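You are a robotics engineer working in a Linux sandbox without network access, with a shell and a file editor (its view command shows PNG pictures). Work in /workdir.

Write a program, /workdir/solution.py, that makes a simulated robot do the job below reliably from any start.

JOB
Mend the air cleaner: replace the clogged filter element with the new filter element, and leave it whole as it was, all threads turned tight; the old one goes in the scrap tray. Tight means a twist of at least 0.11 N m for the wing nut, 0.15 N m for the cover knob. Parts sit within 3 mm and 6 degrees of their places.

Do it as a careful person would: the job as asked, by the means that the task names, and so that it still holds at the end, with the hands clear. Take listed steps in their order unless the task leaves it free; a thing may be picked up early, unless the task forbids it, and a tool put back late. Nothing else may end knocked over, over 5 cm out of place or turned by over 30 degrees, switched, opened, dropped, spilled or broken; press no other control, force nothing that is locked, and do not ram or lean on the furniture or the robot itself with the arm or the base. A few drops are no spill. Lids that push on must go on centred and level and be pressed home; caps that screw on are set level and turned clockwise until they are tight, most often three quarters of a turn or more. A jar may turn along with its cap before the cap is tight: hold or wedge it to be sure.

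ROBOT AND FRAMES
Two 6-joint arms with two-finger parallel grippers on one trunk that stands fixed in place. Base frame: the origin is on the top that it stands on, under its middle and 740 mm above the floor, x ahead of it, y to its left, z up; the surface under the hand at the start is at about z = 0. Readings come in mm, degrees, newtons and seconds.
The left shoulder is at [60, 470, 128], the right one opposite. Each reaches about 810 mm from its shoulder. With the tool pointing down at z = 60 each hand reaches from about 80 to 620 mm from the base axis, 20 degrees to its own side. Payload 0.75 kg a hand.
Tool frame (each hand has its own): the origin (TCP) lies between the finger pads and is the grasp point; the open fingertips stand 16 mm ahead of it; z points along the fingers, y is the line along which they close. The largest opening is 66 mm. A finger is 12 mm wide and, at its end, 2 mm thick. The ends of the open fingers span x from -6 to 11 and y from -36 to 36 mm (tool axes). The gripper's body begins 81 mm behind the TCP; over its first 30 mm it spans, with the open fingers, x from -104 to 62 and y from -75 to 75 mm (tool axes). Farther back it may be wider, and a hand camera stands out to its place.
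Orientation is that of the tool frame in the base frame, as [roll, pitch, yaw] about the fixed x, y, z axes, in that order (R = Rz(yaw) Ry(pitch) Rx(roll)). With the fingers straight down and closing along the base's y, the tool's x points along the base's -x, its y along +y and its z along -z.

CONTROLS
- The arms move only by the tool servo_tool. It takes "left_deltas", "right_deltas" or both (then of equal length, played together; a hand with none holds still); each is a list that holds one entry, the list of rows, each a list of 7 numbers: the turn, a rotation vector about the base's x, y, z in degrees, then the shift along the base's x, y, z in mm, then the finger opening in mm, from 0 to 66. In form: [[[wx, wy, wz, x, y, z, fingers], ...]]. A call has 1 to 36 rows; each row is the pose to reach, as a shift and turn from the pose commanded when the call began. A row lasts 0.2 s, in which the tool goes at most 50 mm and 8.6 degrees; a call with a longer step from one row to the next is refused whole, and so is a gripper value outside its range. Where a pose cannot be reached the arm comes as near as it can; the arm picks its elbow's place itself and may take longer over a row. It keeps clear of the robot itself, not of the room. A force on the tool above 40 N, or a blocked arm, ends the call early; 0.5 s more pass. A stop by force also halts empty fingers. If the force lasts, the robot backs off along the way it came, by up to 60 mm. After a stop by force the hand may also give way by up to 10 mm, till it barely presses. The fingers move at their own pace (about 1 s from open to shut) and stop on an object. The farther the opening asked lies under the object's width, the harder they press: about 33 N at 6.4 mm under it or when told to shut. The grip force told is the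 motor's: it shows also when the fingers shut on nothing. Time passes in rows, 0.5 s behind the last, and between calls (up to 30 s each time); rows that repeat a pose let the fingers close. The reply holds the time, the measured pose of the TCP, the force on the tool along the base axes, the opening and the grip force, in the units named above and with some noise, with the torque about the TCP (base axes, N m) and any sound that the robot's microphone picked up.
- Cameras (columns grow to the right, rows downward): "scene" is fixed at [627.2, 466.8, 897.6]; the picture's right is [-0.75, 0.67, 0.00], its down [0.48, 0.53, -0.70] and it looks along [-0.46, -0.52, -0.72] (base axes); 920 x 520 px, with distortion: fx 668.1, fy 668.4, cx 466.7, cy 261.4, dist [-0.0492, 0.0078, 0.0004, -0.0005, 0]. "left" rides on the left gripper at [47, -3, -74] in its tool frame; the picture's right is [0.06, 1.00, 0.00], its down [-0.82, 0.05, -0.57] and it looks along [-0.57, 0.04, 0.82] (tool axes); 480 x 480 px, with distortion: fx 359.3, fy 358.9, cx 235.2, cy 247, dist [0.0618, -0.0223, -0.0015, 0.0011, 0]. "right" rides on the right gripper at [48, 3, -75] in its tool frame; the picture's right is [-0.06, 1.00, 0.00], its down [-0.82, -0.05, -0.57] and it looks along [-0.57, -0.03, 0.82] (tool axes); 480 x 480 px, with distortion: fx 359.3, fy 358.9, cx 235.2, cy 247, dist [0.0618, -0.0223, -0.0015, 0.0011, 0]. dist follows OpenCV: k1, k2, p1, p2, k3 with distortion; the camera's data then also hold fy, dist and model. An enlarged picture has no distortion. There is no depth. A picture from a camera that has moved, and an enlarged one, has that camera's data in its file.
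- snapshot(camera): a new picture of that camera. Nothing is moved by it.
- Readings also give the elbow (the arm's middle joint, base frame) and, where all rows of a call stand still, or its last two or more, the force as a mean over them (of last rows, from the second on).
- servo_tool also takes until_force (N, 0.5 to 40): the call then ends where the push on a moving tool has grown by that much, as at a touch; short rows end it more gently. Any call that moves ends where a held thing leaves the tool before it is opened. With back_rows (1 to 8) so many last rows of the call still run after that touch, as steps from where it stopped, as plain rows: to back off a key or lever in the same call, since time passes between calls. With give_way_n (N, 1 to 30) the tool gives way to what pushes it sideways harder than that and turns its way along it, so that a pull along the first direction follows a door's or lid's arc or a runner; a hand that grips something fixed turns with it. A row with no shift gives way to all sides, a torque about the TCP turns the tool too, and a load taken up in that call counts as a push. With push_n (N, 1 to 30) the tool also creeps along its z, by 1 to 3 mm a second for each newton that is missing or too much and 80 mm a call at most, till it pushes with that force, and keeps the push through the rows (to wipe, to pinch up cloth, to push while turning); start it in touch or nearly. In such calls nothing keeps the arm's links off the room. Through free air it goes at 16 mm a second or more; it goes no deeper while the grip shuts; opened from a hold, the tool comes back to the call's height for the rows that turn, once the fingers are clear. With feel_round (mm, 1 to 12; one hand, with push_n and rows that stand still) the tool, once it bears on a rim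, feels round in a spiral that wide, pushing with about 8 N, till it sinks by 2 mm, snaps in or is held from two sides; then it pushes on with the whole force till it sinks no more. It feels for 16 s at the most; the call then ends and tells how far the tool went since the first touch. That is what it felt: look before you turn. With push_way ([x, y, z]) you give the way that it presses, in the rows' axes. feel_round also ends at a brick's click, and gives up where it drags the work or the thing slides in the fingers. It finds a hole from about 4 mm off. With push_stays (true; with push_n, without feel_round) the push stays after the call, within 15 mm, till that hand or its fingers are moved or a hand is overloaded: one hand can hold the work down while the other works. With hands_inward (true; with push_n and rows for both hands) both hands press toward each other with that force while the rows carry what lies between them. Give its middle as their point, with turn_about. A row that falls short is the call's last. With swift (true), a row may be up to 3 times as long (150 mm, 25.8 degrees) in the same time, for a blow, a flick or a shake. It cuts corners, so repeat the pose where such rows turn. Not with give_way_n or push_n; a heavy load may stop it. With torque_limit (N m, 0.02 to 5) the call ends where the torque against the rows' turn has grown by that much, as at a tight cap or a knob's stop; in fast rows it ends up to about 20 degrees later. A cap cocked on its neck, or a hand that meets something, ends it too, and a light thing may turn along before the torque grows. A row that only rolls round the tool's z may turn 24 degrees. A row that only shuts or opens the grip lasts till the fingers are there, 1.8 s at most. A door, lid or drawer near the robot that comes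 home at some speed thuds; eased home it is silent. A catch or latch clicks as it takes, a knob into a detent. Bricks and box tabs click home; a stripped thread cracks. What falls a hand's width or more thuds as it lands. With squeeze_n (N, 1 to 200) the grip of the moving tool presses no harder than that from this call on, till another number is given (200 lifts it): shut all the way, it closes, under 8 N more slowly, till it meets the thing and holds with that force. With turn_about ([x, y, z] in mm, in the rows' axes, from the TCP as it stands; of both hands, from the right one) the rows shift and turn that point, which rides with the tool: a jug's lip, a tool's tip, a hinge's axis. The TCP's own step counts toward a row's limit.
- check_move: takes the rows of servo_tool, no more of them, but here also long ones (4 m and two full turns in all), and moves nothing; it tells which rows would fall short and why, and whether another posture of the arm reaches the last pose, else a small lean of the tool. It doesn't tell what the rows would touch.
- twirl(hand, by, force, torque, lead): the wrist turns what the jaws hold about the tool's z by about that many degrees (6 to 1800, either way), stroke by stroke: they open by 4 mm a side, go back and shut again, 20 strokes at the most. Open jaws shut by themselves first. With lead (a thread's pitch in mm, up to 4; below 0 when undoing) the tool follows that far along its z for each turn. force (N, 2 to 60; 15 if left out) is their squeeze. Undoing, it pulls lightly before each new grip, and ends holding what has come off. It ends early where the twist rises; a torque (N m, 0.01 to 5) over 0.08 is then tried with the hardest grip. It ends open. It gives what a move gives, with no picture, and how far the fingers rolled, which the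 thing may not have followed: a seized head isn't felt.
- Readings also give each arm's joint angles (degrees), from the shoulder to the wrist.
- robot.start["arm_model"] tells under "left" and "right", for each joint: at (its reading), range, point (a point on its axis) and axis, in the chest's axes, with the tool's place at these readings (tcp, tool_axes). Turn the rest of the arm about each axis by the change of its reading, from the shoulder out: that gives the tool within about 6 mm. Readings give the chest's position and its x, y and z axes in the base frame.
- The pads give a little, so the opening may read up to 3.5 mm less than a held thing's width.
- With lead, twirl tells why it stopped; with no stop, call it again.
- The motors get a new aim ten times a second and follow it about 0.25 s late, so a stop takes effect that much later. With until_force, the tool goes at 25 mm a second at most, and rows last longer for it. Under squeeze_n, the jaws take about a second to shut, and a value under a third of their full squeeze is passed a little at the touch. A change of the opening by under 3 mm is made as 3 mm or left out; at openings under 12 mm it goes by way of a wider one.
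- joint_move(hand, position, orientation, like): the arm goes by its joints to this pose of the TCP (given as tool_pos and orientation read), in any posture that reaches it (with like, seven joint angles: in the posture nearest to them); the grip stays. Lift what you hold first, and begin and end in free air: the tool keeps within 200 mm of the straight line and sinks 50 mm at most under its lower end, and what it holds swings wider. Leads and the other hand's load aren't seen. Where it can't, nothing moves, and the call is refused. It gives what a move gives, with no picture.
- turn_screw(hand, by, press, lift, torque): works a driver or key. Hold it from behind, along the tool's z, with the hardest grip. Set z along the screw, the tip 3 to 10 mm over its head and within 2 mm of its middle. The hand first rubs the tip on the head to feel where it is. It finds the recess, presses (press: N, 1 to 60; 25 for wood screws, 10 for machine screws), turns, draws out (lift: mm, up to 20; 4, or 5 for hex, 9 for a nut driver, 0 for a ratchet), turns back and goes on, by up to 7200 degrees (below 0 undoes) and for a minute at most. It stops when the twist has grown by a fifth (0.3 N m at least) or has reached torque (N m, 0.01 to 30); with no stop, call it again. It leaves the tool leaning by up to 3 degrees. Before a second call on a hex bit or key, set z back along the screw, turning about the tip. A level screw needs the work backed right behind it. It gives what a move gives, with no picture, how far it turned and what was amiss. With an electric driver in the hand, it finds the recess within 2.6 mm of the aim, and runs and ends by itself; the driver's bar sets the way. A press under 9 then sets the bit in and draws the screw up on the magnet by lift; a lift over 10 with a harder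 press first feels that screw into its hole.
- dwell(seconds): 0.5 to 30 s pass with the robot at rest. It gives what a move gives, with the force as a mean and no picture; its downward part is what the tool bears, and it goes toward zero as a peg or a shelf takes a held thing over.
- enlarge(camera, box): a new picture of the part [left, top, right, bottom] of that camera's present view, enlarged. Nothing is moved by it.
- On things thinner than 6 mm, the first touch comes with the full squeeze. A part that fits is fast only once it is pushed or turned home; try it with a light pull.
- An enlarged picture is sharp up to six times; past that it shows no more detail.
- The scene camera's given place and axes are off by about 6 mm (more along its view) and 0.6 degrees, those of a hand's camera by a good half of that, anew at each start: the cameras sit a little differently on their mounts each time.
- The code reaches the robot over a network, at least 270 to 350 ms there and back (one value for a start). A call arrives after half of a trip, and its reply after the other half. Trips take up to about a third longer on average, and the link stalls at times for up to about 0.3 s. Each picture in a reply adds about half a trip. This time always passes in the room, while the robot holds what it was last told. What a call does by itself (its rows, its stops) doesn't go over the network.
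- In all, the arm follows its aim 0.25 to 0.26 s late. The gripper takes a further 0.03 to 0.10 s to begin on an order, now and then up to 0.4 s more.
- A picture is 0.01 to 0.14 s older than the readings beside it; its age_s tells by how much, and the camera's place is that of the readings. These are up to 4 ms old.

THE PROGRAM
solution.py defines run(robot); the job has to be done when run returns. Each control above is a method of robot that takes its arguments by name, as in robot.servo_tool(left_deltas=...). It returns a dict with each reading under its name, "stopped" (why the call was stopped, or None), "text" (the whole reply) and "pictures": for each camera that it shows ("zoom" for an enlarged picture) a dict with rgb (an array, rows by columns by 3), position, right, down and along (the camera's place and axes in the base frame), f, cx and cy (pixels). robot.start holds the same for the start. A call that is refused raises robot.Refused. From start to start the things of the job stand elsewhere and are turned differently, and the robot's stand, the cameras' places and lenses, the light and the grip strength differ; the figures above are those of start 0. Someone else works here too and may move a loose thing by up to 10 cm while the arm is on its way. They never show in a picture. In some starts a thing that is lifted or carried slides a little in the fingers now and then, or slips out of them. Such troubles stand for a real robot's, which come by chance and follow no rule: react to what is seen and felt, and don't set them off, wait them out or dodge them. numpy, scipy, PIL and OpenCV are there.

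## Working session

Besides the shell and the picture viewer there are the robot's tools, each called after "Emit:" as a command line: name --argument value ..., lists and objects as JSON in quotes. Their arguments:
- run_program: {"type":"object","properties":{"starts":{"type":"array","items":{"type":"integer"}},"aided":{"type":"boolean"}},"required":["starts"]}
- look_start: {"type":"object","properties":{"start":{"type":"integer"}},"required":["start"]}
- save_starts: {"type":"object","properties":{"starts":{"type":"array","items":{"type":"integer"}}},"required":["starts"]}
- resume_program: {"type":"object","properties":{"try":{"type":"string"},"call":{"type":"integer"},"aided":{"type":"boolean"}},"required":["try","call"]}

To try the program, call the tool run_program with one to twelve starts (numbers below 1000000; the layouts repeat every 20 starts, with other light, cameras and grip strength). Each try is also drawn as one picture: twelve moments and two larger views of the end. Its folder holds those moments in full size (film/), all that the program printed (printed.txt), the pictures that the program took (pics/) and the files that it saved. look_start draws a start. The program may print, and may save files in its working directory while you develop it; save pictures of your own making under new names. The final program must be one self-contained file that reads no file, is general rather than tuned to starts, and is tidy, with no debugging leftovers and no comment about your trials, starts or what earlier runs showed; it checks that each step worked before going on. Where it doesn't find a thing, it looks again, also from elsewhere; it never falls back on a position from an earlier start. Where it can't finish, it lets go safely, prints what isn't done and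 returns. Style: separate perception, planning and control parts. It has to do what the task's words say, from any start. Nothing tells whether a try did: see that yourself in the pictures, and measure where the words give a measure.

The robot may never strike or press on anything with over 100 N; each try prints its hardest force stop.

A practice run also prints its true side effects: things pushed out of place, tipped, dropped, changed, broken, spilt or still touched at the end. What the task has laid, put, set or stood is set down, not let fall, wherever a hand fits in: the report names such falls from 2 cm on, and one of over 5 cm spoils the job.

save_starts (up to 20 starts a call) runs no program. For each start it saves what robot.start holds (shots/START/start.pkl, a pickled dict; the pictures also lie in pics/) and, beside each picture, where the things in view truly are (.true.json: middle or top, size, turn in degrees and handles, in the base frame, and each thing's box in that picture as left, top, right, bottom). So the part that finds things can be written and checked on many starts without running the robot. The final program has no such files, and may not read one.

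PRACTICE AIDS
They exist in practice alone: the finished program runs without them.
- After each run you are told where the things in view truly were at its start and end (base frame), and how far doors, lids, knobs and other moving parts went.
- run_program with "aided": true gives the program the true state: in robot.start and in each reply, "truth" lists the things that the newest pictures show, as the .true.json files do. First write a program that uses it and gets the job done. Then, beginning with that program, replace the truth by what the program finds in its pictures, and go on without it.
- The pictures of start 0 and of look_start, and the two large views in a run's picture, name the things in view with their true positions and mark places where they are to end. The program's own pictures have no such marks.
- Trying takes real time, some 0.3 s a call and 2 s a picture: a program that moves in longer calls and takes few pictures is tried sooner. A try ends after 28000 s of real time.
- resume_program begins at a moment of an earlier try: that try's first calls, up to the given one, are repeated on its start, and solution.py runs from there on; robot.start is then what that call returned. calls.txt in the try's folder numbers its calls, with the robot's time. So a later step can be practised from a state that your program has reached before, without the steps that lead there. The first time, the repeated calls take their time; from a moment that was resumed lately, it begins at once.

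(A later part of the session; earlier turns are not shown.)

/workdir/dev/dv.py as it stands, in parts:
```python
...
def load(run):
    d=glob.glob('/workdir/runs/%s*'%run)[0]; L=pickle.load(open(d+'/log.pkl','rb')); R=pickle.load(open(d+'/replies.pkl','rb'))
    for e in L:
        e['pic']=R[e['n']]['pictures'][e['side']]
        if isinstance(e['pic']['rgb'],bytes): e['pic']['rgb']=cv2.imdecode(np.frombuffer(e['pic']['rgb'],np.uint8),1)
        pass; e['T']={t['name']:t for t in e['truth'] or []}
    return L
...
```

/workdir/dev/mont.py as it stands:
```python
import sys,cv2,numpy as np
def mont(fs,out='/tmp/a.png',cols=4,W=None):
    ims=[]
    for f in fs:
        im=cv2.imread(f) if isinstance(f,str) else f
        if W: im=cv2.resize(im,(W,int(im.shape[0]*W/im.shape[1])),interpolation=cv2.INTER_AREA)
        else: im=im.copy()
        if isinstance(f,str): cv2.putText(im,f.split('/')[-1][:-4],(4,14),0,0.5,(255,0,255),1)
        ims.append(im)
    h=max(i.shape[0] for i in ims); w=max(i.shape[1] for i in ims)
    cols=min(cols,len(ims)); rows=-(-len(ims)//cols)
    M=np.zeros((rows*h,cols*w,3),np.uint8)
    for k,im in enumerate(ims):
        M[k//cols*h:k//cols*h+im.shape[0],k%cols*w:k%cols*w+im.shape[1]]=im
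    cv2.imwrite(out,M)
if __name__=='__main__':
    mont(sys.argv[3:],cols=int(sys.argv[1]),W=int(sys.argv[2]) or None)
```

```bash
cd /workdir && cat src/e_chain.py src/f_arm.py
```

```text
# ======================================================================
# Control: one arm
# ======================================================================

JOINTS = [0, 1, 3, 4, 5, 6]  # those of the readings that move
SWING, SHOULDER, ELBOW, WRIST = 0, 1, 2, [3, 4, 5]
PADS = pose([3.0, 0, 0])  # the middle of the pads in the tool's axes; "hand" poses are those of this point


class Chain:
    """Kinematics of one arm."""

    def __init__(self, start, side):
        model = start["arm_model"][side]
        chest = pose(start["chest position"], axes_of(start["chest axes"]))
        self.zero = np.array(model["at"])[JOINTS]
        self.low, self.high = np.array(model["range"])[JOINTS].T
        self.points = carried(chest, np.array(model["point"])[JOINTS])
        self.axes = np.array(model["axis"])[JOINTS] @ chest[:3, :3].T
        self.axes /= np.linalg.norm(self.axes, axis=1, keepdims=True)
        self.hand = chest @ pose(model["tcp"], axes_of(model["tool_axes"])) @ PADS
        self.span = norm(self.points[2] - self.points[1]) + norm(self.points[4] - self.points[2])
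        self.hand_length = norm(self.hand[:3, 3] - self.points[4])

    def forward(self, angles):
        """The hand's pose, and its step for one degree of each joint."""
        link, axes, points = np.eye(4), [], []
        for axis, point, angle in zip(self.axes, self.points, angles - self.zero):
            axes.append(link[:3, :3] @ axis)
            points.append(carried(link, point))
            spin = turn(axis * angle)
            link = link @ pose(point - spin @ point, spin)
        hand = link @ self.hand
        shifts = np.radians(np.cross(axes, hand[:3, 3] - np.array(points)))
        return hand, np.vstack([shifts.T, np.array(axes).T])

    def solve(self, hand, guess):
        """Joint angles near the guess for a hand pose."""
        angles = np.array(guess, float)
        for _ in range(30):
            reached, slopes = self.forward(angles)
            step = np.linalg.lstsq(slopes, gap(reached, hand), rcond=1e-6)[0]
            angles += step * min(1.0, 20 / (np.abs(step).max() + 1e-9))
            if np.abs(step).max() < 1e-3:
                break
        return angles


class Arm:
    """Moves one hand in true coordinates, against the errors of its readings and the friction of its joints."""

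    def __init__(self, robot, side):
        self.robot, self.side = robot, side
        self.chain = Chain(robot.start, side)
        self._note(robot.start)
        self.ways = np.zeros(6)
        self.drag = {1: [6.0], -1: [4.0]}
        self.command, self.adrift = self.read, True  # adrift: the robot's commanded pose is only roughly known
        self.opening = min(self.width, 66.0)
        self.errors = np.zeros(13)
        self.mount = None
        self.gains = None
        self.part, self.held = None, None
        self.nose = 0.0  # how far ahead of the hand lies the point that is steered

    def _note(self, reply):
        def reading(name):
            return np.array(reply[f"{self.side}_{name}"], float)

        axes = Rotation.from_euler("xyz", reading("orientation"), degrees=True).as_matrix()
        self.read = pose(reading("tool_pos"), axes) @ PADS
        self.posture = reading("joint angles")
        self.angles = self.chain.solve(self.read, self.posture[JOINTS])
        self.width = float(reading("width"))
        self.force = reading("contact_force")
        self.torque = reading("torque")
        self.stopped = reply["stopped"]
        self.fell_short = "out of reach" in reply["text"]

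    def true_pose(self, angles, errors=None):
        """The hand's true pose at joint angles as they are read."""
        errors = self.errors if errors is None else errors
        hand = nudged(self.chain.forward(angles + errors[:6])[0], errors[6:9])
        return hand @ pose([*errors[9:11], 0], turn([*errors[11:13], 0]))

    @property
    def hand(self):
        return self.true_pose(self.angles)

    @property
    def shoulder(self):
        return self.chain.points[1] + self.errors[6:9]

    def bearing(self, position):
        """The direction from the shoulder to a position."""
        x, y, _ = position - self.shoulder
        return np.degrees(np.arctan2(y, x))

    def facing(self, position, yaw):
        """Of the two headings along a yaw, the one that leads away from the shoulder."""
        bearing = self.bearing(position)
        return bearing + wrapped(yaw - bearing, 180)

    def twist(self, hand):
        return wrapped(heading_of(hand) - self.bearing(hand[:3, 3]))

    def reach_left(self, position):
        """How much farther the arm could stretch with the fingers straight down at a position."""
        return self.chain.span - norm(position + [0, 0, self.chain.hand_length] - self.shoulder)

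    def at_ease(self, hand):
        """Tells whether the arm reaches a pose with all its joints well off their stops and the wrist bent."""
        angles = self._angles_for(hand, self.angles)
        slack = np.minimum(angles - self.chain.low, self.chain.high - angles)
        return slack.min() > 5 and abs(angles[WRIST[1]]) > 10 and norm(gap(self.true_pose(angles), hand)) < 1

    def within_reach(self, hand):
        """The pose, drawn toward the shoulder as far as needed."""
        inward = -3 * along(self.bearing(hand[:3, 3]))
        for _ in range(100):
            if self.reach_left(hand[:3, 3]) < 8:
                hand = nudged(hand, inward)
        return hand

    def fit_errors(self, sightings):
        """Explain sightings (joint angles, true pose) by offsets of the joints, the base and the hand."""
        spread = np.r_[[3] * 6, 25, 25, 3, 1, 1, 0.3, 0.3]

        def misses(errors):
            gaps = [gap(self.true_pose(angles, errors), true) for angles, true in sightings]
            return np.r_[np.ravel(gaps / np.repeat([0.3, 0.12], 3)), errors / spread]

        self.errors = least_squares(misses, self.errors, loss="soft_l1", f_scale=2, x_scale=spread).x

    def _angles_for(self, hand, guess):
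        """Joint angles, as they will read, for a true pose."""
        plain = hand @ inverse(pose([*self.errors[9:11], 0], turn([*self.errors[11:13], 0])))
        return self.chain.solve(nudged(plain, -self.errors[6:9]), guess + self.errors[:6]) - self.errors[:6]

    def _aim(self, angles):
        return self.chain.forward(angles)[0]

    def _lag(self):
        return self.chain.solve(self.command, self.angles) - self.angles

    def _lead(self, angles, ways):
        """How far the aim of each joint has to lead it to turn it one way (1), the other (-1) or not at all (0)."""
        lever = norm((self._aim(angles)[:3, 3] - self.chain.points[1])[:2])
        sag = np.array([0.03, -lever / 405, -0.35, 0, -0.1, 0.03])
        friction = np.array([0.15, lever / 590, 0.36, 0.12, 0.16, 0.15])
        return sag + ways * friction

    def play(self, commands, **options):
        """Run through commanded poses. Tells whether the rows ran to their end."""
        rows, last = [], self.command @ inverse(PADS)
        for command in commands:
            step = gap(last, command @ inverse(PADS))
            count = int(max(norm(step[:3]) / 48, norm(step[3:]) / (25 if options.get("swift") else 8.4))) + 1
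            rows += [nudged(last, step * (k + 1) / count) for k in range(count)]
            last = rows[-1]
        for first in range(0, len(rows), 36):
            start = self.command @ inverse(PADS)
            deltas = [[*np.roll(gap(start, row), 3).tolist(), float(self.opening)] for row in rows[first:first + 36]]
            self._note(self.robot.servo_tool(**{f"{self.side}_deltas": [deltas]}, **options))
            self.command = rows[first:first + 36][-1] @ PADS
            if self.stopped or self.fell_short:
                lag = np.clip(0 if self.stopped else self._lag(), self._lead(self.angles, -1), self._lead(self.angles, 1))
                self.command, self.adrift = self._aim(self.angles + lag), True
            if self.stopped:
                break
        if self.part and (self.width < 1.5 or "left the tool" in (self.stopped or "")):
            part, self.part, self.nose = self.part, None, 0.0
            raise Trouble(f"the {part.name} left the fingers")
        return not self.stopped

    def anchor(self):
        """In free air, tell the robot the commanded pose outright if the two have come apart."""
        if self.adrift:
            tool = self.command @ inverse(PADS)
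            angles = Rotation.from_matrix(tool[:3, :3]).as_euler("xyz", degrees=True)
            try:
                self._note(self.robot.joint_move(hand=self.side, position=tool[:3, 3].tolist(),
                                                 orientation=angles.tolist(), like=self.posture.tolist()))
            except self.robot.Refused:
                return
            self.adrift = bool(self.stopped)

    def _follow(self, hands, **options):
        """Go through true poses, leading each joint by its friction."""
        commands, angles = [], self.angles
        for hand in hands:
            earlier, angles = angles, self._angles_for(hand, angles)
            self.ways = np.clip((angles - earlier) / 0.06, -1, 1)
            commands.append(self._aim(angles + self._lead(angles, self.ways)))
        return self.play(commands, **options)

    def travel(self, *hands, opening=None, pace=7):
        """Go through free air by way of these poses, never rolling the wrist through its end stop."""
        self.opening = self.opening if opening is None else opening
        path = [self.hand]
        for end in hands:
            start = path[-1]
            leans = [inverse(downward(p[:3, 3], heading_of(p))) @ p for p in (start, end)]
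            lean = gap(*leans)[3:]
            swing = self.twist(end) - self.twist(start) + wrapped(self.bearing(end[:3, 3]) - self.bearing(start[:3, 3]))
            count = int(max(norm(end[:3, 3] - start[:3, 3]) / 30, (abs(swing) + norm(lean)) / pace)) + 1
            path += [downward(start[:3, 3] * (1 - share) + end[:3, 3] * share, heading_of(start) + swing * share)
                     @ nudged(leans[0], np.r_[0, 0, 0, lean * share]) for share in np.arange(1, count + 1) / count]
        if not self._follow(path[1:], swift=pace > 8):
            raise Trouble(f"the {self.side} hand was stopped on its way")

    def _slopes(self):
        hand, slopes = self.chain.forward(self.angles + self.errors[:6])
        slopes[:3] += np.radians(np.cross(slopes[3:].T, self.nose * hand[:3, 2])).T
        return slopes

    def _gap_to(self, target):
        nose = pose([0, 0, self.nose])
        return gap(self.hand @ nose, target @ nose)

    def _turns(self, shift, joints):
        """Turns of only these joints for a short step, true in place and as near as can be in direction."""
        weights, turns = np.repeat([1, 0.2], 3), np.zeros(6)
        turns[joints] = np.linalg.lstsq(self._slopes()[:, joints] * weights[:, None], shift * weights, rcond=None)[0]
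        return turns

    def _step(self, turns, ways=None):
        """Turn the joints a little. One that has stuck so far keeps part of the lead that it had."""
        if np.abs(turns).max() > 20:
            raise Trouble(f"the {self.side} hand is far off its way")
        self.ways = np.sign(turns) * (np.abs(turns) > 0.04) if ways is None else ways
        edge = self._lead(self.angles, self.ways)
        beyond = self._lag() - edge
        return self.play([self._aim(self.angles + turns + edge + 0.6 * beyond * (self.ways * beyond >= 0))])

    def _note_drag(self, way):
        """After a rise (way 1) or descent (-1) through free air, note the force that the joints' friction shows as."""
        if np.all((self.ways * self._slopes()[2] * way)[[SHOULDER, ELBOW]] > 0):
            self.drag[way] = self.drag[way][-6:] + [-way * self.force[2]]

    def hover(self, target, height):
        """Come down the last 21 mm to a height over the target, with the hand set true, ready to glide."""
        for above in (14, 7, 0):
            shift = self._gap_to(nudged(target, [0, 0, height + above]))
            shift[2] = min(shift[2], -3)
            turns = self._turns(shift, [SWING, SHOULDER, ELBOW, *WRIST])
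            if self._step(turns if abs(turns[SWING]) > 0.15 else self._turns(shift, [SHOULDER, ELBOW, *WRIST])):
                self._note_drag(-1)

    def go_straight(self, target):
        """Go slowly along a straight line. Tells whether nothing stopped the hand."""
        step = gap(self.hand, target)
        count = int(norm(step[:3]) / 12) + 1
        return self._follow([nudged(self.hand, step * (k + 1) / count) for k in range(count)])

    def rise(self, height):
        """Go straight up through free air."""
        if self.go_straight(nudged(self.hand, [0, 0, height])):
            self._note_drag(1)

    def _steering(self, target):
        """The step to a pose. A hand that has come to lean is held by something and is not steered sideways."""
        error = self._gap_to(target)
        error[:2] *= ramp(norm(error[3:5]), 3.5, 2.5)
        return error

    def glide(self, target, longest=7.0, force=5.0):
        """Rise or sink to a pose in steps that each make up for the sideways error of the last.

        Shoulder and elbow never turn back, so that their friction shows as a steady force.
        Returns how far short of the target's height the hand was held up by a force beyond that, or 0.
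        """
        way, earlier = int(np.sign(target[2, 3] - self.hand[2, 3])), []
        for _ in range(60):
            error = self._steering(target)
            left = error[2] * way
            if left < 0.7:
                return 0.0
            pushed = earlier and -way * self.force[2] > np.median(self.drag[way]) + force
            if pushed or (len(earlier) > 3 and earlier[-4] - left < 0.5):
                break
            earlier.append(left)
            shift = np.r_[np.clip(error[:2], -3, 3), way * left / np.ceil(left / longest), 0.4 * error[3:5], error[5]]
            onward = way * np.sign(self._slopes()[2])
            turns = self._turns(shift, [SHOULDER, ELBOW, *WRIST])
            turns = self._turns(shift, [j for j in (SHOULDER, ELBOW) if turns[j] * onward[j] > 0] + WRIST)
            ways = np.sign(turns) * (np.abs(turns) > 0.04)
            ways[[SHOULDER, ELBOW]] = onward[[SHOULDER, ELBOW]]
            if not self._step(turns, ways):
                break
        return max(0.0, (target[2, 3] - self.hand[2, 3]) * way)

    def settle(self, target, depth):
        """Glide the last few mm to a pose, ending no more than depth under it, or to a touch."""
        for _ in range(3):
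            if -depth < self.hand[2, 3] - target[2, 3] < 0.7:
                return
            if self.glide(target, longest=3, force=3) > 0:
                return self.relax()

    def trim(self, target, within=0.45):
        """Bring the hand right over or under a pose by the wrist alone, which has the least friction."""
        for _ in range(6):
            error = self._steering(target) * [1, 1, 0, 0, 0, 1]
            if norm(error[:2]) < within:
                return
            self._step(self._turns(error, WRIST))

    def shift(self, target):
        """Go a short way sideways to a pose, and get there closely."""
        for _ in range(2):
            if self._follow([target]):
                break
        self.trim(target)

    def relax(self):
        """Stop pushing on whatever the hand touches."""
        self.play([self._aim(self.angles + self._lead(self.angles, 0))])

    def grip(self, opening, squeeze=200):
        self.opening = opening
        self.play([self.command], squeeze_n=squeeze)

    def grasp(self, part, where):
        """Shut the fingers on a part that lies at that pose."""
        self.grip(0, part.squeeze)
        if abs(self.width - part.width) > 3:
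            raise Trouble(f"the fingers missed the {part.name}")
        held = inverse(self.hand) @ where
        yaw = yaw_of(where) - heading_of(self.hand)
        yaw = yaw - wrapped(yaw, 180) if part.bulky else yaw if part.period else 0
        lean = np.degrees(np.arctan2(-held[0, 2], -held[2, 2]))
        axes = turn([0, 180 + lean * (abs(lean) > 12), 0]) @ turn([0, 0, yaw])
        self.part, self.held = part, pose(held[:3, 3] * [1, 0, 1], axes)

    def pose_for(self, where, heading):
        """The hand's pose, near that heading, that brings the held part to a place."""
        spin = heading - heading_of(where @ inverse(self.held))
        spin -= wrapped(spin, 180) if self.part.bulky else 0
        return where @ upright([0, 0, 0], spin) @ inverse(self.held)

    @property
    def load(self):
        """The pose of the held part."""
        return self.hand @ self.held

    def release(self, opening):
        self.part, self.nose = None, 0.0
        self.relax()
        self.grip(opening)

    def roll(self, axis, angle, rise=0.0, press=0.0, pace=7.5, **options):
        """Turn the hand about an upright axis, anticlockwise as seen from above, aiming press mm too low."""
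        start, count = self.hand, int(abs(angle) / pace) + 1
        return self._follow([
            pose(axis + turn([0, 0, angle * share]) @ (start[:3, 3] - axis) + [0, 0, rise * share - press],
                 turn([0, 0, angle * share]) @ start[:3, :3])
            for share in np.arange(1, count + 1) / count], swift=pace > 8, **options)

    def wind(self, angle):
        """Turn the hand's aim clockwise a little further. Returns the torque against that."""
        self.play([self.command @ pose(axes=turn([0, 0, angle]))])
        return self.torque[2]

    def look(self):
        """A view from the hand's camera once the arm has settled, with the fingers masked."""
        self._note(self.robot.dwell(seconds=0.5))
        view = View(self.robot.snapshot(camera=self.side)["pictures"][self.side], self.gains)
        self.gains = view.gains
        if self.mount is None:
            self.mount = fit_mount(view, inverse(self.read) @ view.camera, self.width)
        view.camera = self.hand @ self.mount
        view.hide(placed(fingers(self.width) + finger_roots(self.width), self.hand))
        return view
```

```bash
cd /workdir && cat dev/t_room.py dev/t_grip.py dev/hook.py dev/m_job.py; ls runs | tail -30; cat runs/053_start503/dev.txt | tail -30 | cut -c1-200
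```

```text
import sys,time; sys.path.insert(0,'/workdir/dev')
from t_grip import *
import t_grip
seen={}
for d in sorted(sum([glob.glob('/workdir/runs/%s_*'%r) for r in ('039','048','052','053')],[]))[::-1]:
    n=int(d.split('start')[1]); seen.setdefault(n%20,[]).append(d.split('/')[-1])
for lay in sorted(seen):
  for run in seen[lay][:2]:
    j=job(run); T={t['name']:t for t in j.R[0]['truth']}; L=pickle.load(open('/workdir/runs/%s/log.pkl'%run,'rb')); F=L[-1]['frame']
    for e in L[:60]:
        for t in e['truth'] or []: T.setdefault(t['name'],t)
    for th,k in ((NEW_ELEMENT,'new filter element'),(TRAY,'scrap tray')): j.bench.put(th,F@upright([*T[k]['centre'][:2],0],T[k]['yaw']))
    ob=j.bench.obstacles(); part=OLD_ELEMENT; out=[]
    P=[np.array([x,y,0.]) for x in range(40,500,10) for y in range(-400,401,10)]; P=[p for p in P if all(can_take(a,part,p,8) for a in j.arms)]
    for yaws in ([0],[-30,-15,0,15,30],[-90,-60,-45,45,60]):
        F_=[]
        for p in P:
            best=-99
            for y in yaws:
                hands=[downward(p+[0,0,part.hold],a.facing(p,j.heading+y)) for a in j.arms]
                if clearance(ob,hands[0],[(-41.5,41.5,22.5,-TALL)])>8: best=max(best,min(clearance(ob,h,hand_boxes(66)) for h in hands))
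            F_.append(best)
        F_=np.array(F_); out.append('best %.0f at %s n>0 %d n>10 %d'%(F_.max(),P[F_.argmax()][:2],(F_>0).sum(),(F_>10).sum()))
    print(lay,run,len(P),' | '.join(out),flush=True)
import sys,time; sys.path.insert(0,'/workdir/dev')
from dv import *
class Rb: pass
def job(run):
    d='/workdir/runs/'+run; R=pickle.load(open(d+'/replies.pkl','rb')); B=pickle.load(open(d+'/bench.pkl','rb')); r=Rb(); r.start=R[0]; j=Job(r)
    for a,e in zip(j.arms,B['errors']): a.errors=e
    j.cleaner=B['cleaner']; j.axis=j.cleaner[:3,3]; j.arm=j.arms[int(yaw_of(upright([0,0,0],R[0]['truth'][[t['name'] for t in R[0]['truth']].index('air cleaner cover')]['yaw']))>0)]
    j.heading=j.arm.facing(j.axis,yaw_of(j.cleaner)); j.bench.bare=B['bare']; j.bench.put(CLEANER,j.cleaner); j.bench.put(OPEN_CLEANER,j.cleaner); j.bench.places[POST]=pose(j.arm.errors[6:9]); j.R=R
    return j
def show(j,part,where,arm=None):
    arm=arm or j.arm; j.bench.put(part,where); t0=time.time(); h=j.grip_at(arm,part,where)
    ob=j.bench.obstacles(part,CLEANER if COVER in j.bench.places else None); ob=ob[ob[:,2]>where[2,3]+3]
    lay=np.vstack([np.minimum(ob[ob[:,2]>z],[np.inf,np.inf,z+15]) for z in range(0,220,15)])
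    print(part.name,where[:3,3],'-> heading %.0f (wanted %.0f) tilt %.0f free %.0f ease %s %.2fs'%(heading_of(h),j.heading,tilt_of(h),clearance(lay,h,hand_boxes(bench_opening(part))),can_come_to(arm,part,h),time.time()-t0)); del j.bench.places[part]
if __name__=='__main__':
    j=job('052_start422'); L=load('052_start422'); e=[e for e in L if e['n']<810 and 'air cleaner cover' in e['T']][-1]; t=e['T']['air cleaner cover']; print(t)
    j.bench.put(COVER,e['frame']@upright([*t['centre'][:2],0],t['yaw'])); show(j,WASHER,pose([245.8,-123.8,0]))
    j=job('051_start445'); show(j,KNOB,j.cleaner@pose([-64,-78,0])); show(j,KNOB,j.cleaner@pose([64,78,0])); show(j,KNOB,j.cleaner@pose([81,0,12]))
    j.bench.put(COVER,j.cleaner@pose([-160,-60,0]))
    for p in ([80,10,12],[-80,10,12],[0,80,0],[30,-85,0],[110,0,0],[0,-48,12],[-160,0,0],[-85,-60,0]):
        for part in (WASHER,NUT): show(j,part,j.cleaner@upright(p,40))
    j=job('051_start442'); L=load('051_start442'); w=[s[2] for e in L if e['n']==931 for s in e['seen']][0]; j.bench.put(COVER,pose([300,-160,0]))
    show(j,NEW_ELEMENT,w)


# ---- dev hook ----
import pickle as _pk, sys as _sys
np.set_printoptions(precision=2, suppress=True, linewidth=200)
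LOG=[]; _F=open('dev.txt','w'); RESUME=None; CUTAT=-1
def say(*a):
    print(' '.join(' '.join(str(x).split()) for x in a),file=_F,flush=True)
class Spy:
    def __init__(s,robot):
        s.r=robot; s.start=robot.start; s.Refused=robot.Refused; s.n=0; s.t=0; s.old=[]
        if RESUME:
            import glob
            rec=_pk.load(open(glob.glob('/workdir/runs/%s*/replies.pkl'%RESUME[0])[0],'rb')); [p.update(rgb=cv2.imdecode(np.frombuffer(p['rgb'],np.uint8),1)) for r in rec for p in (r.get('pictures') or {}).values() if isinstance(p['rgb'],bytes)]; s.start=rec[0]; s.old=rec[1:RESUME[1]+1]
        s.rec=[s.start]; s.truth=s.start.get('truth',[]); s.known={t['name']:t for t in s.truth}; SPY[:]=[s]
    def __getattr__(s,name):
        def f(**kw):
            if s.n==CUTAT and not CUT: CUT.append(1); say('===== cut'); raise Cut()
            r=s.old[s.n] if s.n<len(s.old) else getattr(s.r,name)(**kw)
            s.n+=1; s.rec.append(r)
            if 'truth' in r and r.get('pictures'): s.truth=r['truth']; s.known.update({t['name']:t for t in s.truth})
            s.t=r.get('time',s.t); s.last=r
            return r
        return f
SPY=[]; CUT=[]
class Cut(BaseException): pass
def truth(robot,name):
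    for t in robot.known.values():
        if name in t['name']: return t
def tr(robot,*names):
    for t in robot.truth:
        if any(n in t['name'] for n in names): say('   TRUE',t['name'],t.get('centre'),'yaw',t['yaw'],'tilt',t.get('tilt'),t.get('foot_top_z'))
_play=Arm.play
def play(s,rows,**o):
    ok=_play(s,rows,**o); T=s.hand; f=_sys._getframe(1); st=[]
    while f and len(st)<4 and f.f_code.co_name not in('run','<module>'):
        if f.f_code.co_name not in('_step','_follow'): st.append(f.f_code.co_name)
        f=f.f_back
    snd=[l for l in s.robot.last['text'].split('\n') if l and not l.startswith(('left_','right_','chest','time','stops so','stopped')) and 'joints allow' not in l]
    say(s.robot.n,'t%.0f'%s.robot.t,s.side[0],'<'.join(st[:3]),np.round(T[:3,3],1),'h%.0f'%heading_of(T),'tl%.1f'%tilt_of(T),'lag',np.round(s._lag()[[1,2,4]],1),'F',np.round(s.force).astype(int),'Tz',s.torque[2],'w',s.width,(s.stopped or '')[:110],snd or '')
    return ok
Arm.play=play
_look=Arm.look
_anchor=Arm.anchor
def anchor(s):
    a=s.adrift; b=s.hand; _anchor(s)
    if a: say(s.robot.n,'t%.0f'%s.robot.t,s.side[0],'ANCHOR moved',np.round(gap(b,s.hand),1),'adrift',s.adrift,'lag',s._lag())
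Arm.anchor=anchor
def callers(k=3,skip=('_step','_follow','<genexpr>','<listcomp>')):
    f=_sys._getframe(2); st=[]
    while f and len(st)<k and f.f_code.co_name not in('run','<module>'):
        if f.f_code.co_name not in skip: st.append(f.f_code.co_name)
        f=f.f_back
    return '<'.join(st)
def look(s):
    v=_look(s); v.n=s.robot.n
    LOG.append(dict(n=s.robot.n,side=s.side,truth=s.robot.last.get('truth'),camera=v.camera,mount=s.mount,hand=s.hand,read=s.read,width=s.width,by=callers(),tag=s.part.name if s.part else '',gains=v.gains,frame=frame(),seen=[]))
    return v
JOB=[]
def frame():
    """true frame -> the program's frame"""
    if not JOB or JOB[0].cleaner is None: return np.eye(4)
    if len(JOB)<2:
        t=truth(SPY[0],'cleaner cover')
        if not t: return np.eye(4)
        y=yaw_of(JOB[0].cleaner); JOB.append(JOB[0].cleaner@inverse(upright([*t['centre'][:2],0],y+wrapped(t['yaw']-y,180)))); say('frame',gap(np.eye(4),JOB[1]))
    return JOB[1]
THINGS=(*PARTS,SLEEVE,TRAY)
_locate=locate
def locate(view,shape,guess,*a,**k):
    r=_locate(view,shape,guess,*a,**k); p=next((p for p in THINGS if p.shape is shape),None)
    name=p.name if p else 'stack'; t=truth(SPY[0],'cleaner cover' if name=='cover' else name) if SPY else None; d=''
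    if t and t in SPY[0].truth and r.support:
        h=(p.height if p else 30)/2; c=carried(inverse(frame()),carried(r.pose,[0,0,h])); per=p.period if p else 180
        d='ERR %s yaw %.1f tilt %.1f/%s'%(np.round(c-t['centre'],1),wrapped(yaw_of(inverse(frame())@r.pose)-t['yaw'],per) if per else 0,tilt_of(r.pose),t.get('tilt'))
    if r.support and min(r[1:3])>.6 or 'sightings' not in callers(1): say('   SEE',name,callers(2),'c%.2f s%.2f v%.2f'%r[1:4],np.round(r.pose[:3,3],1),'moved',np.round(gap(guess,r.pose),1),d)
    if LOG and getattr(view,'n',0)==LOG[-1]['n']: LOG[-1]['seen'].append((name,guess,r.pose,r[1:3],a,k))
    return r
_ji=Job.__init__
def _j(s,robot): JOB[:]=[s]; _ji(s,robot)
Job.__init__=_j
_ti=Trouble.__init__
def _t(s,*a): say('!!! TROUBLE',callers(4),*a); Exception.__init__(s,*a)
Trouble.__init__=_t
TAG=['']
Arm.look=look
def save(): _pk.dump(LOG,open('log.pkl','wb')); JOB and _pk.dump(dict(bare=JOB[0].bench.bare,things={k.name:[tuple(p) for p in placed(k.shape,v)] for k,v in JOB[0].bench.places.items()},errors=[a.errors for a in JOB[0].arms],cleaner=JOB[0].cleaner),open('bench.pkl','wb')); _pk.dump(squeeze(SPY[0].rec),open("replies.pkl","wb"))
_sur=Bench.surprises
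def sur(s,view,p):
    r=_sur(s,view,p)
    if r.any(): say('!!! SURPRISE',callers(4),'view',view.n,'cells',r.sum(),'at',s.cells[r].mean(0),'near',p)
    return r
Bench.surprises=sur
_att=Job.do_next_step
def att(s):
    _,step,part=s.to_do[0]; say('=== STEP',step.__name__,part.name,'call',s.robot.n,'t',s.robot.t); r=_att(s)
    if step.__name__=='install':
        for t in s.robot.truth:
            if any(k in t['name'] for k in ('element','sleeve','washer','nut','cover')) and norm(carried(frame(),t['centre'])[:2]-s.axis[:2])<20:
                say('   END',t['name'],np.round(carried(frame(),t['centre'])-s.axis,1),'yaw',t['yaw'],'tilt',t.get('tilt'))
    return r
Job.do_next_step=att
def squeeze(rec):
    for r in rec:
        for p in (r.get('pictures') or {}).values():
            if isinstance(p.get('rgb'),np.ndarray): p['rgb']=cv2.imencode('.png',np.ascontiguousarray(p['rgb']))[1].tobytes()
    return rec
def run(robot):
    robot=Spy(robot)
    try:
        j=Job(robot)
        try: j.mend(); say('DONE',robot.t)
        except (Trouble,robot.Refused) as t: say('FAILED',t)
        j.leave()
    finally: save()
050_start421
050_start433
050_start438
050_start442
051_start421
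051_start438
051_start442
051_start443
051_start445
051_start449
052_start407
052_start412
052_start413
052_start414
052_start415
052_start416
052_start417
052_start418
052_start419
052_start422
052_start424
052_start426
053_start500
053_start502
053_start503
053_start505
053_start509
053_start513
053_start516
053_start518
580 t857 l play2<glide<set_down [328. 250.4 28.3] h-150 tl0.4 lag [-0.1 -0.1 -0.1] F [2 0 4] Tz 0.05 w 27.4  
581 t858 l play2<glide<set_down [327.6 250.5 25.1] h-150 tl0.4 lag [ 0.1 -0.2 -0.1] F [1 0 5] Tz -0.02 w 27.4  
582 t859 l play2<glide<set_down [327.9 249.9 21.7] h-151 tl0.5 lag [-0.1 -0.1 0.1] F [1 0 4] Tz -0.06 w 27.4  
583 t860 l play2<glide<set_down [328.1 251.4 18.2] h-151 tl0.6 lag [-0.3 -0.1 -0.2] F [-1 1 5] Tz -0.04 w 27.4  
584 t861 l play2<glide<set_down [328.1 251.3 17.9] h-151 tl0.5 lag [ 0.2 -0. -0.6] F [-3 3 13] Tz -0.05 w 27.4  
585 t862 l play2<relax<release [328.1 251.4 18. ] h-151 tl0.5 lag [-0.8 -0.3 -0.2] F [-3 2 -3] Tz -0.02 w 27.4  
586 t864 l play2<grip<release [328.6 250.3 18.1] h-150 tl0.5 lag [-0.9 -0.2 0. ] F [-2 0 -2] Tz -0.01 w 51.5  
587 t865 l play2<go_straight<rise [328.1 249.2 58.7] h-151 tl0.5 lag [-1.3 -0.7 0. ] F [ 2 -1 -7] Tz -0.01 w 51.5  
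SEE sealing washer see_on_bench<set_down c0.88 s0.93 v1.00 [328.8 251.4 -0.6] moved [-0.8 -0.8 -0.6 -0. -0. -0. ] ERR [-1.3 0.6 -0.6] yaw 0.0 tilt 0.0/0
=== STEP remove clogged filter element call 589 t 866.6
590 t874 l play2<travel<fly [260.6 77.9 219.7] h-64 tl0.1 lag [-0.3 -0.8 0.2] F [-4 9 -5] Tz 0.01 w 66.0  
!!! SURPRISE checked<remove<do_next_step<att view 592 cells 19 at [372.89 -16.58] near [290. 20. 0.]
SEE scrap tray sightings<find c0.99 s0.72 v1.00 [ 302.7 -263. -0.6] moved [ 3.8 -17.9 -0.6 0. -0. -0.2] ERR [-0.2 0.9 -0.6] yaw 0.0 tilt 0.0/0
!!! SURPRISE checked<remove<do_next_step<att view 592 cells 19 at [372.89 -16.58] near [290. 20. 0.]
!!! TROUBLE plan_place<room_for<checked<remove there is no room for the clogged filter element
593 t881 l play2<travel<fly [186. 5.9 130.3] h-90 tl0.2 lag [-0.5 0.4 -0.4] F [1 0 3] Tz -0.03 w 66.0  
SEE clogged filter element sight_on_stud<seek_on_stud c0.98 s0.99 v0.89 [185.6 9.2 27.2] moved [ 0. 1.9 1.2 -0. 0. -0.3] ERR [0. 1.9 1.2] yaw -0.3 tilt 0.0/0
!!! RECOVERED? clogged filter element False 0.0 true [-0. 0. 49.] 0
!!! TROUBLE plan_place<room_for<checked<remove there is no room for the clogged filter element
596 t886 l play2<travel<fly [185.4 6.7 128.8] h-90 tl0.2 lag [-2.2 0.3 -0.2] F [ 2 -8 -2] Tz -0.03 w 66.0  
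SEE clogged filter element sight_on_stud<seek_on_stud c0.98 s0.98 v0.92 [185.5 9. 27.2] moved [-0.1 1.8 1.2 -0.1 0. -0.2] ERR [-0.1 1.8 1.2] yaw -0.2 tilt 0.1/0
!!! RECOVERED? clogged filter element False 0.0 true [-0. 0. 49.] 0
!!! TROUBLE plan_place<room_for<checked<remove there is no room for the clogged filter element
599 t892 l play2<travel<fly [185.5 6.8 130.1] h-90 tl0.1 lag [-2. 0.3 -0.6] F [ 4 -12 1] Tz -0.03 w 66.0  
SEE clogged filter element sight_on_stud<seek_on_stud c0.97 s0.98 v0.91 [185.6 9.2 27.3] moved [-0. 1.9 1.3 -0. 0. -0.2] ERR [-0. 1.9 1.3] yaw -0.2 tilt 0.0/0
!!! RECOVERED? clogged filter element False 0.0 true [-0. 0. 49.] 0
!!! TROUBLE plan_place<room_for<checked<remove there is no room for the clogged filter element
FAILED there is no room for the clogged filter element
602 t900 l play2<travel<fly [237.5 364.3 295.9] h-45 tl0.4 lag [-0.3 -1.4 0.6] F [ 0 -1 -5] Tz 0.0 w 66.0  
603 t901 r play2<travel<fly [ 223.4 -397.1 292.1] h45 tl0.3 lag [-0.1 -1. 0.1] F [-4 -3 -7] Tz 0.04 w 66.0  
```

```bash
cd /workdir && ls runs/053_start503 runs/053_start503/pics | head -30; ls -d runs/*start*3 | tr '\n' ' '; cat dev/dv.py; cat dev/m_crowd.py; python - <<'E'
import json,glob
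for f in glob.glob('shots/3/pics/*scene*.true.json'):
    for t in json.load(open(f)) if isinstance(json.load(open(f)),list) else json.load(open(f))['things']: print(t)
E
```

```text
runs/053_start503:
bench.pkl
calls.txt
dev.txt
film
film.png
log.pkl
pics
printed.txt
replies.pkl
solution.py

runs/053_start503/pics:
000_left.json
000_left.png
000_right.json
000_right.png
000_scene.json
000_scene.png
006_scene.json
006_scene.png
009_right.json
009_right.png
013_right.json
013_right.png
017_right.json
017_right.png
021_right.json
021_right.png
024_right.json
runs/025_start13 runs/028_start13 runs/029_start13 runs/030_start13 runs/031_start13 runs/032_start13 runs/033_start13 runs/033_start3 runs/034_start3 runs/037_start3 runs/038_start113 runs/039_start203 runs/040_start3 runs/041_start1013 runs/042_start13 runs/043_start13 runs/044_start13 runs/045_start13 runs/047_start303 runs/048_start403 runs/049_start433 runs/050_start433 runs/051_start443 runs/052_start413 runs/053_start503 runs/053_start513 """dev helpers on top of src"""
import sys,glob,json,pickle,os
sys.path.insert(0,'/workdir/dev')
for f in sorted(glob.glob('/workdir/src/[a-y]_*.py')): exec(compile(open(f).read(),f,'exec'),globals())
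np.set_printoptions(precision=2, suppress=True, linewidth=200)
from mont import mont
def pic(f):
    d=json.load(open(f[:-4]+'.json')); d['rgb']=cv2.imread(f)[:,:,::-1].copy(); return d
def overlay(view,pieces,S=2,reach=3,box=None):
    im=cv2.resize(np.clip(view.rgb,0,255).astype(np.uint8)[:,:,::-1].copy(),None,fx=S,fy=S,interpolation=cv2.INTER_CUBIC)
    e=visible_edges(view,pieces)
    if len(e.piece):
        o=edge_offsets(view,pieces,e,reach)
        for p,n,d in zip(e.pixel,e.normal,o):
            q=lambda x: tuple(np.round(((x+.5)*S-.5)*8).astype(int))
            if np.isfinite(d): cv2.line(im,q(p),q(p+n*d*4),(0,255,255),1,cv2.LINE_AA,3)
            cv2.circle(im,q(p),8,(255,0,255) if np.isfinite(d) else (255,255,0),-1,cv2.LINE_AA,3)
    if box is not None: im=im[box[1]*S:box[3]*S,box[0]*S:box[2]*S]
    return im
def crop(view,pieces,size=300,pad=12):
    q=view.pixels(corners_of(pieces)); c=(q.max(0)+q.min(0))/2; r=int(min(240,(q.max(0)-q.min(0)).max()/2+pad)); S=3 if r<100 else 2 if r<170 else 1
    return cv2.resize(cv2.getRectSubPix(overlay(view,pieces,S=S),(2*S*r,2*S*r),tuple(c*S)),(size,size),interpolation=cv2.INTER_AREA)
def view_of(e):
    v=View(e['pic'],e['gains']); v.camera=e['camera']; hand=e['hand'] if 'hand' in e else e['tool']@PADS
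    v.hide(placed(fingers(e['width'])+finger_roots(e['width']),hand)); return v
def bundle(items,make,p0,sp,spv,rounds=(6,3,2,2),verbose=True):
    """items: list of (view,ctx,hidden); make(p,ctx,v)->pieces. Shared p, per-view v."""
    p0=np.array(p0,float); p=p0.copy(); sp=np.array(sp,float); spv=np.array(spv,float); V=[np.zeros(len(spv)) for _ in items]; n=len(p)
    for reach in rounds:
        H=np.diag(sp**-2.); g=-(p-p0)/sp**2; st=[]
        for k,(view,ctx) in enumerate(items):
            f=fit_outlines(view,lambda v:make(p,ctx,v),spv,(8,6,4,reach) if reach==rounds[0] else (reach,),V[k]); V[k]=f.values; st.append(f)
            if f.count<20: continue
            P=make(p,ctx,V[k]); e=visible_edges(view,P); o=edge_offsets(view,P,e,reach); s=np.isfinite(o)
            first=np.cumsum([0]+[len(x.points) for x in P])[e.piece]
            def out(x):
                c=view.pixels(np.vstack([q.points for q in make(x[:n],ctx,x[n:])])); sh=e.share[:,None]
                return np.sum((c[first+e.start]*(1-sh)+c[first+e.end]*sh-e.pixel)*e.normal,1)[s]
            x=np.r_[p,V[k]]; J=np.array([out(x+.02*d)/.02 for d in np.eye(len(x))]).T; w=1/(1+(o[s]/(reach/3))**2)**2
            A=J.T*w@J; b=J.T*w@o[s]; A[n:,n:]+=np.diag(spv**-2.); b[n:]-=V[k]/spv**2
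            Ai=np.linalg.inv(A[n:,n:]); H+=A[:n,:n]-A[:n,n:]@Ai@A[n:,:n]; g+=b[:n]-A[:n,n:]@Ai@b[n:]
        p=p+np.linalg.solve(H,g)
        if verbose: print('p',p,'err %.3f sup %.2f'%(np.median([f.error for f in st]),np.median([f.support for f in st])))
    if verbose: print('sd',np.sqrt(np.diag(np.linalg.inv(H))))
    return p,V,st
def toolpose(r,side): return pose(r[side+'_tool_pos'],Rotation.from_euler('xyz',r[side+'_orientation'],degrees=True).as_matrix())
def load(run):
    d=glob.glob('/workdir/runs/%s*'%run)[0]; L=pickle.load(open(d+'/log.pkl','rb')); R=pickle.load(open(d+'/replies.pkl','rb'))
    for e in L:
        e['pic']=R[e['n']]['pictures'][e['side']]
        if isinstance(e['pic']['rgb'],bytes): e['pic']['rgb']=cv2.imdecode(np.frombuffer(e['pic']['rgb'],np.uint8),1)
        pass; e['T']={t['name']:t for t in e['truth'] or []}
    return L
def sheet(ims,cols,w=None,labels=None,out='/tmp/a.png'):
    if w: ims=[cv2.resize(i,(w,int(i.shape[0]*w/i.shape[1])),interpolation=cv2.INTER_AREA if w<i.shape[1] else cv2.INTER_CUBIC) for i in ims]
    h=max(i.shape[0] for i in ims); w=max(i.shape[1] for i in ims); S=np.zeros((h*((len(ims)+cols-1)//cols),w*cols,3),np.uint8)
    for k,i in enumerate(ims):
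        y,x=k//cols*h,k%cols*w; S[y:y+i.shape[0],x:x+i.shape[1]]=i
        if labels: cv2.putText(S,str(labels[k]),(x+3,y+13),0,.42,(255,255,255),1,cv2.LINE_AA)
    if os.path.exists(out): os.remove(out)
    cv2.imwrite(out,S)
def bgr(e): return np.ascontiguousarray(e['pic']['rgb'][:,:,::-1])
def ortho(e,P,z,rx,ry,S=6,plane=None):
    """picture rectified on the level z of pose P, with 10 mm grid ticks"""
    v=View(e['pic'],e['gains']); xs=np.arange(-rx,rx,1/S); ys=np.arange(ry,-ry,-1/S); X,Y=np.meshgrid(xs,ys)
    pts=np.c_[X.ravel(),Y.ravel(),np.full(X.size,z)] if plane is None else np.c_[X.ravel(),np.zeros(X.size),Y.ravel()+z]
    px=v.pixels(carried(inverse(e['camera'])@P,pts)).reshape(*X.shape,2).astype(np.float32)
    im=np.clip(cv2.remap(v.rgb,px,None,cv2.INTER_CUBIC),0,255).astype(np.uint8)[:,:,::-1].copy()
    for x in range(-int(rx)//5*5,int(rx)+1,5):
        for y in range(-int(ry)//5*5,int(ry)+1,5): cv2.circle(im,(int((x+rx)*S),int((ry-y)*S)),2 if x%10==0 and y%10==0 else 1,(255,0,255) if x and y else (0,255,255),-1)
    return im
SALT=0
SPOT={}; RNG=[]; MOVED=[]
def choose(rng):
    RNG[:]=[rng]; part=(KNOB,NUT,WASHER,SEAL)[rng.integers(4)]
    k=rng.integers(3); s,t=rng.choice([-1,1],2); r=part.width/2+(12 if part is NUT else 0)+8
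    SPOT[part]=[(s*rng.uniform(82,88),t*rng.uniform(0,22),10),(s*rng.uniform(0,70),t*(63+r+rng.uniform(0,12)),0),(s*(98+r),t*rng.uniform(0,30),0)][k]
    say('!!! DROP SPOTS',[(p.name,np.round(v).tolist()) for p,v in SPOT.items()]); return []
_park=Workplace.park
def crowd(s,arm):
    part=arm.part; rng=RNG[0]
    if part.bulky or part in MOVED: return _park(s,arm)
    ob=s.bench.obstacles(); l,w,_=np.ptp(corners_of(part.shape),axis=0)
    for _ in range(3000):
        p=s.axis+np.r_[rng.uniform(-260,260,2),0]; wh=upright(p,s.heading+rng.uniform(-60,60))
        if not can_take(arm,part,p,8): continue
        d=np.linalg.norm(ob[:,:2]-p[:2],axis=1)-l/2
        if not 8<d[(ob[:,2]>20)&(ob[:,2]<200)].min()<26 or d.min()<8 or d[ob[:,2]>200].min()<60: continue
        h=s.grip_at(arm,part,wh)
        if clearance(ob,h,hand_boxes(bench_opening(part)))>2: break
    else: return _park(s,arm)
    say('!!! DROP crowd',part.name,np.round(carried(inverse(s.cleaner),p)),'gap',round(d.min()),'heading',round(heading_of(h))); MOVED.append(part)
    s.set_down(arm,wh)
def park(s,arm):
    part=arm.part
    if part not in SPOT or not can_take(arm,part,carried(s.cleaner,SPOT[part])): return crowd(s,arm)
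    v=SPOT.pop(part); p=carried(s.cleaner,v); d=s.axis-p; h=arm.facing(p,np.degrees(np.arctan2(d[1],d[0])))
    hand=downward(p+[0,0,part.hold+8],h); lean=np.copysign(22,along(h)@-d); hand=hand@pose([0,0,10])@pose(axes=turn([0,lean,0]))@pose([0,0,-10])
    ob=s.bench.obstacles(CLEANER,OPEN_CLEANER)
    if not arm.at_ease(nudged(hand,[0,0,60])) or np.linalg.norm(ob[:,:2]-p[:2],axis=1).min()<55: say('!!! DROP skipped',part.name); return crowd(s,arm)
    s.approach(arm,hand,30)
    if arm.fell_short: say('!!! DROP skipped',part.name); return crowd(s,arm)
    MOVED.append(part); arm.glide(hand); arm.release(part.width+14); arm.rise(60); say('!!! DROPPED',part.name,np.round(v)); raise Trouble('the %s left the fingers'%part.name)
Workplace.park=park
_inst=Job.install; FORGOT=[]
def install(s,part):
    if part in MOVED and part not in FORGOT and part in s.bench.places and RNG[0].random()<.6:
        w=s.bench.places.pop(part); s.bench.places[part]=plan_place(s.bench.obstacles(),[s.arm],part,s.heading,w[:3,3]); say('!!! DROP forgot',part.name,round(norm((w-s.bench.places[part])[:2,3])))
    FORGOT.append(part); return _inst(s,part)
Job.install=install
{'name': 'new filter element', 'centre': [213.0, 212.0, 23.0], 'size': [83.0, 45.0, 46.0], 'yaw': -123.0, 'tilt': 0, 'foot_top_z': [0.0, 46.0], 'box': [362, 284, 397, 335]}
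{'name': 'air cleaner cover', 'centre': [180.0, 20.0, 68.0], 'size': [118.0, 76.0, 84.0], 'yaw': -90.0, 'tilt': 0, 'foot_top_z': [26.0, 110.0], 'box': [421, 304, 499, 382]}
{'name': 'cover knob', 'centre': [180.0, 20.0, 121.0], 'size': [36.0, 36.0, 22.0], 'yaw': -90.0, 'tilt': 0, 'foot_top_z': [110.0, 132.0], 'box': [447, 295, 473, 318]}
{'name': 'scrap', 'top': [300.0, -250.0, 4.0], 'size': [154.0, 114.0], 'yaw': -90.0}
{'name': 'scrap tray', 'centre': [300.0, -250.0, 15.0], 'size': [160.0, 120.0, 30.0], 'yaw': -90.0, 'tilt': 0, 'foot_top_z': [0.0, 30.0], 'box': [595, 347, 735, 451]}
{'name': 'leaflet', 'centre': [503.0, 149.0, 133.0], 'size': [420.0, 193.0, 265.0], 'yaw': -108.0, 'tilt': 0, 'foot_top_z': [0.0, 265.0], 'box': [406, 100, 623, 330]}
```

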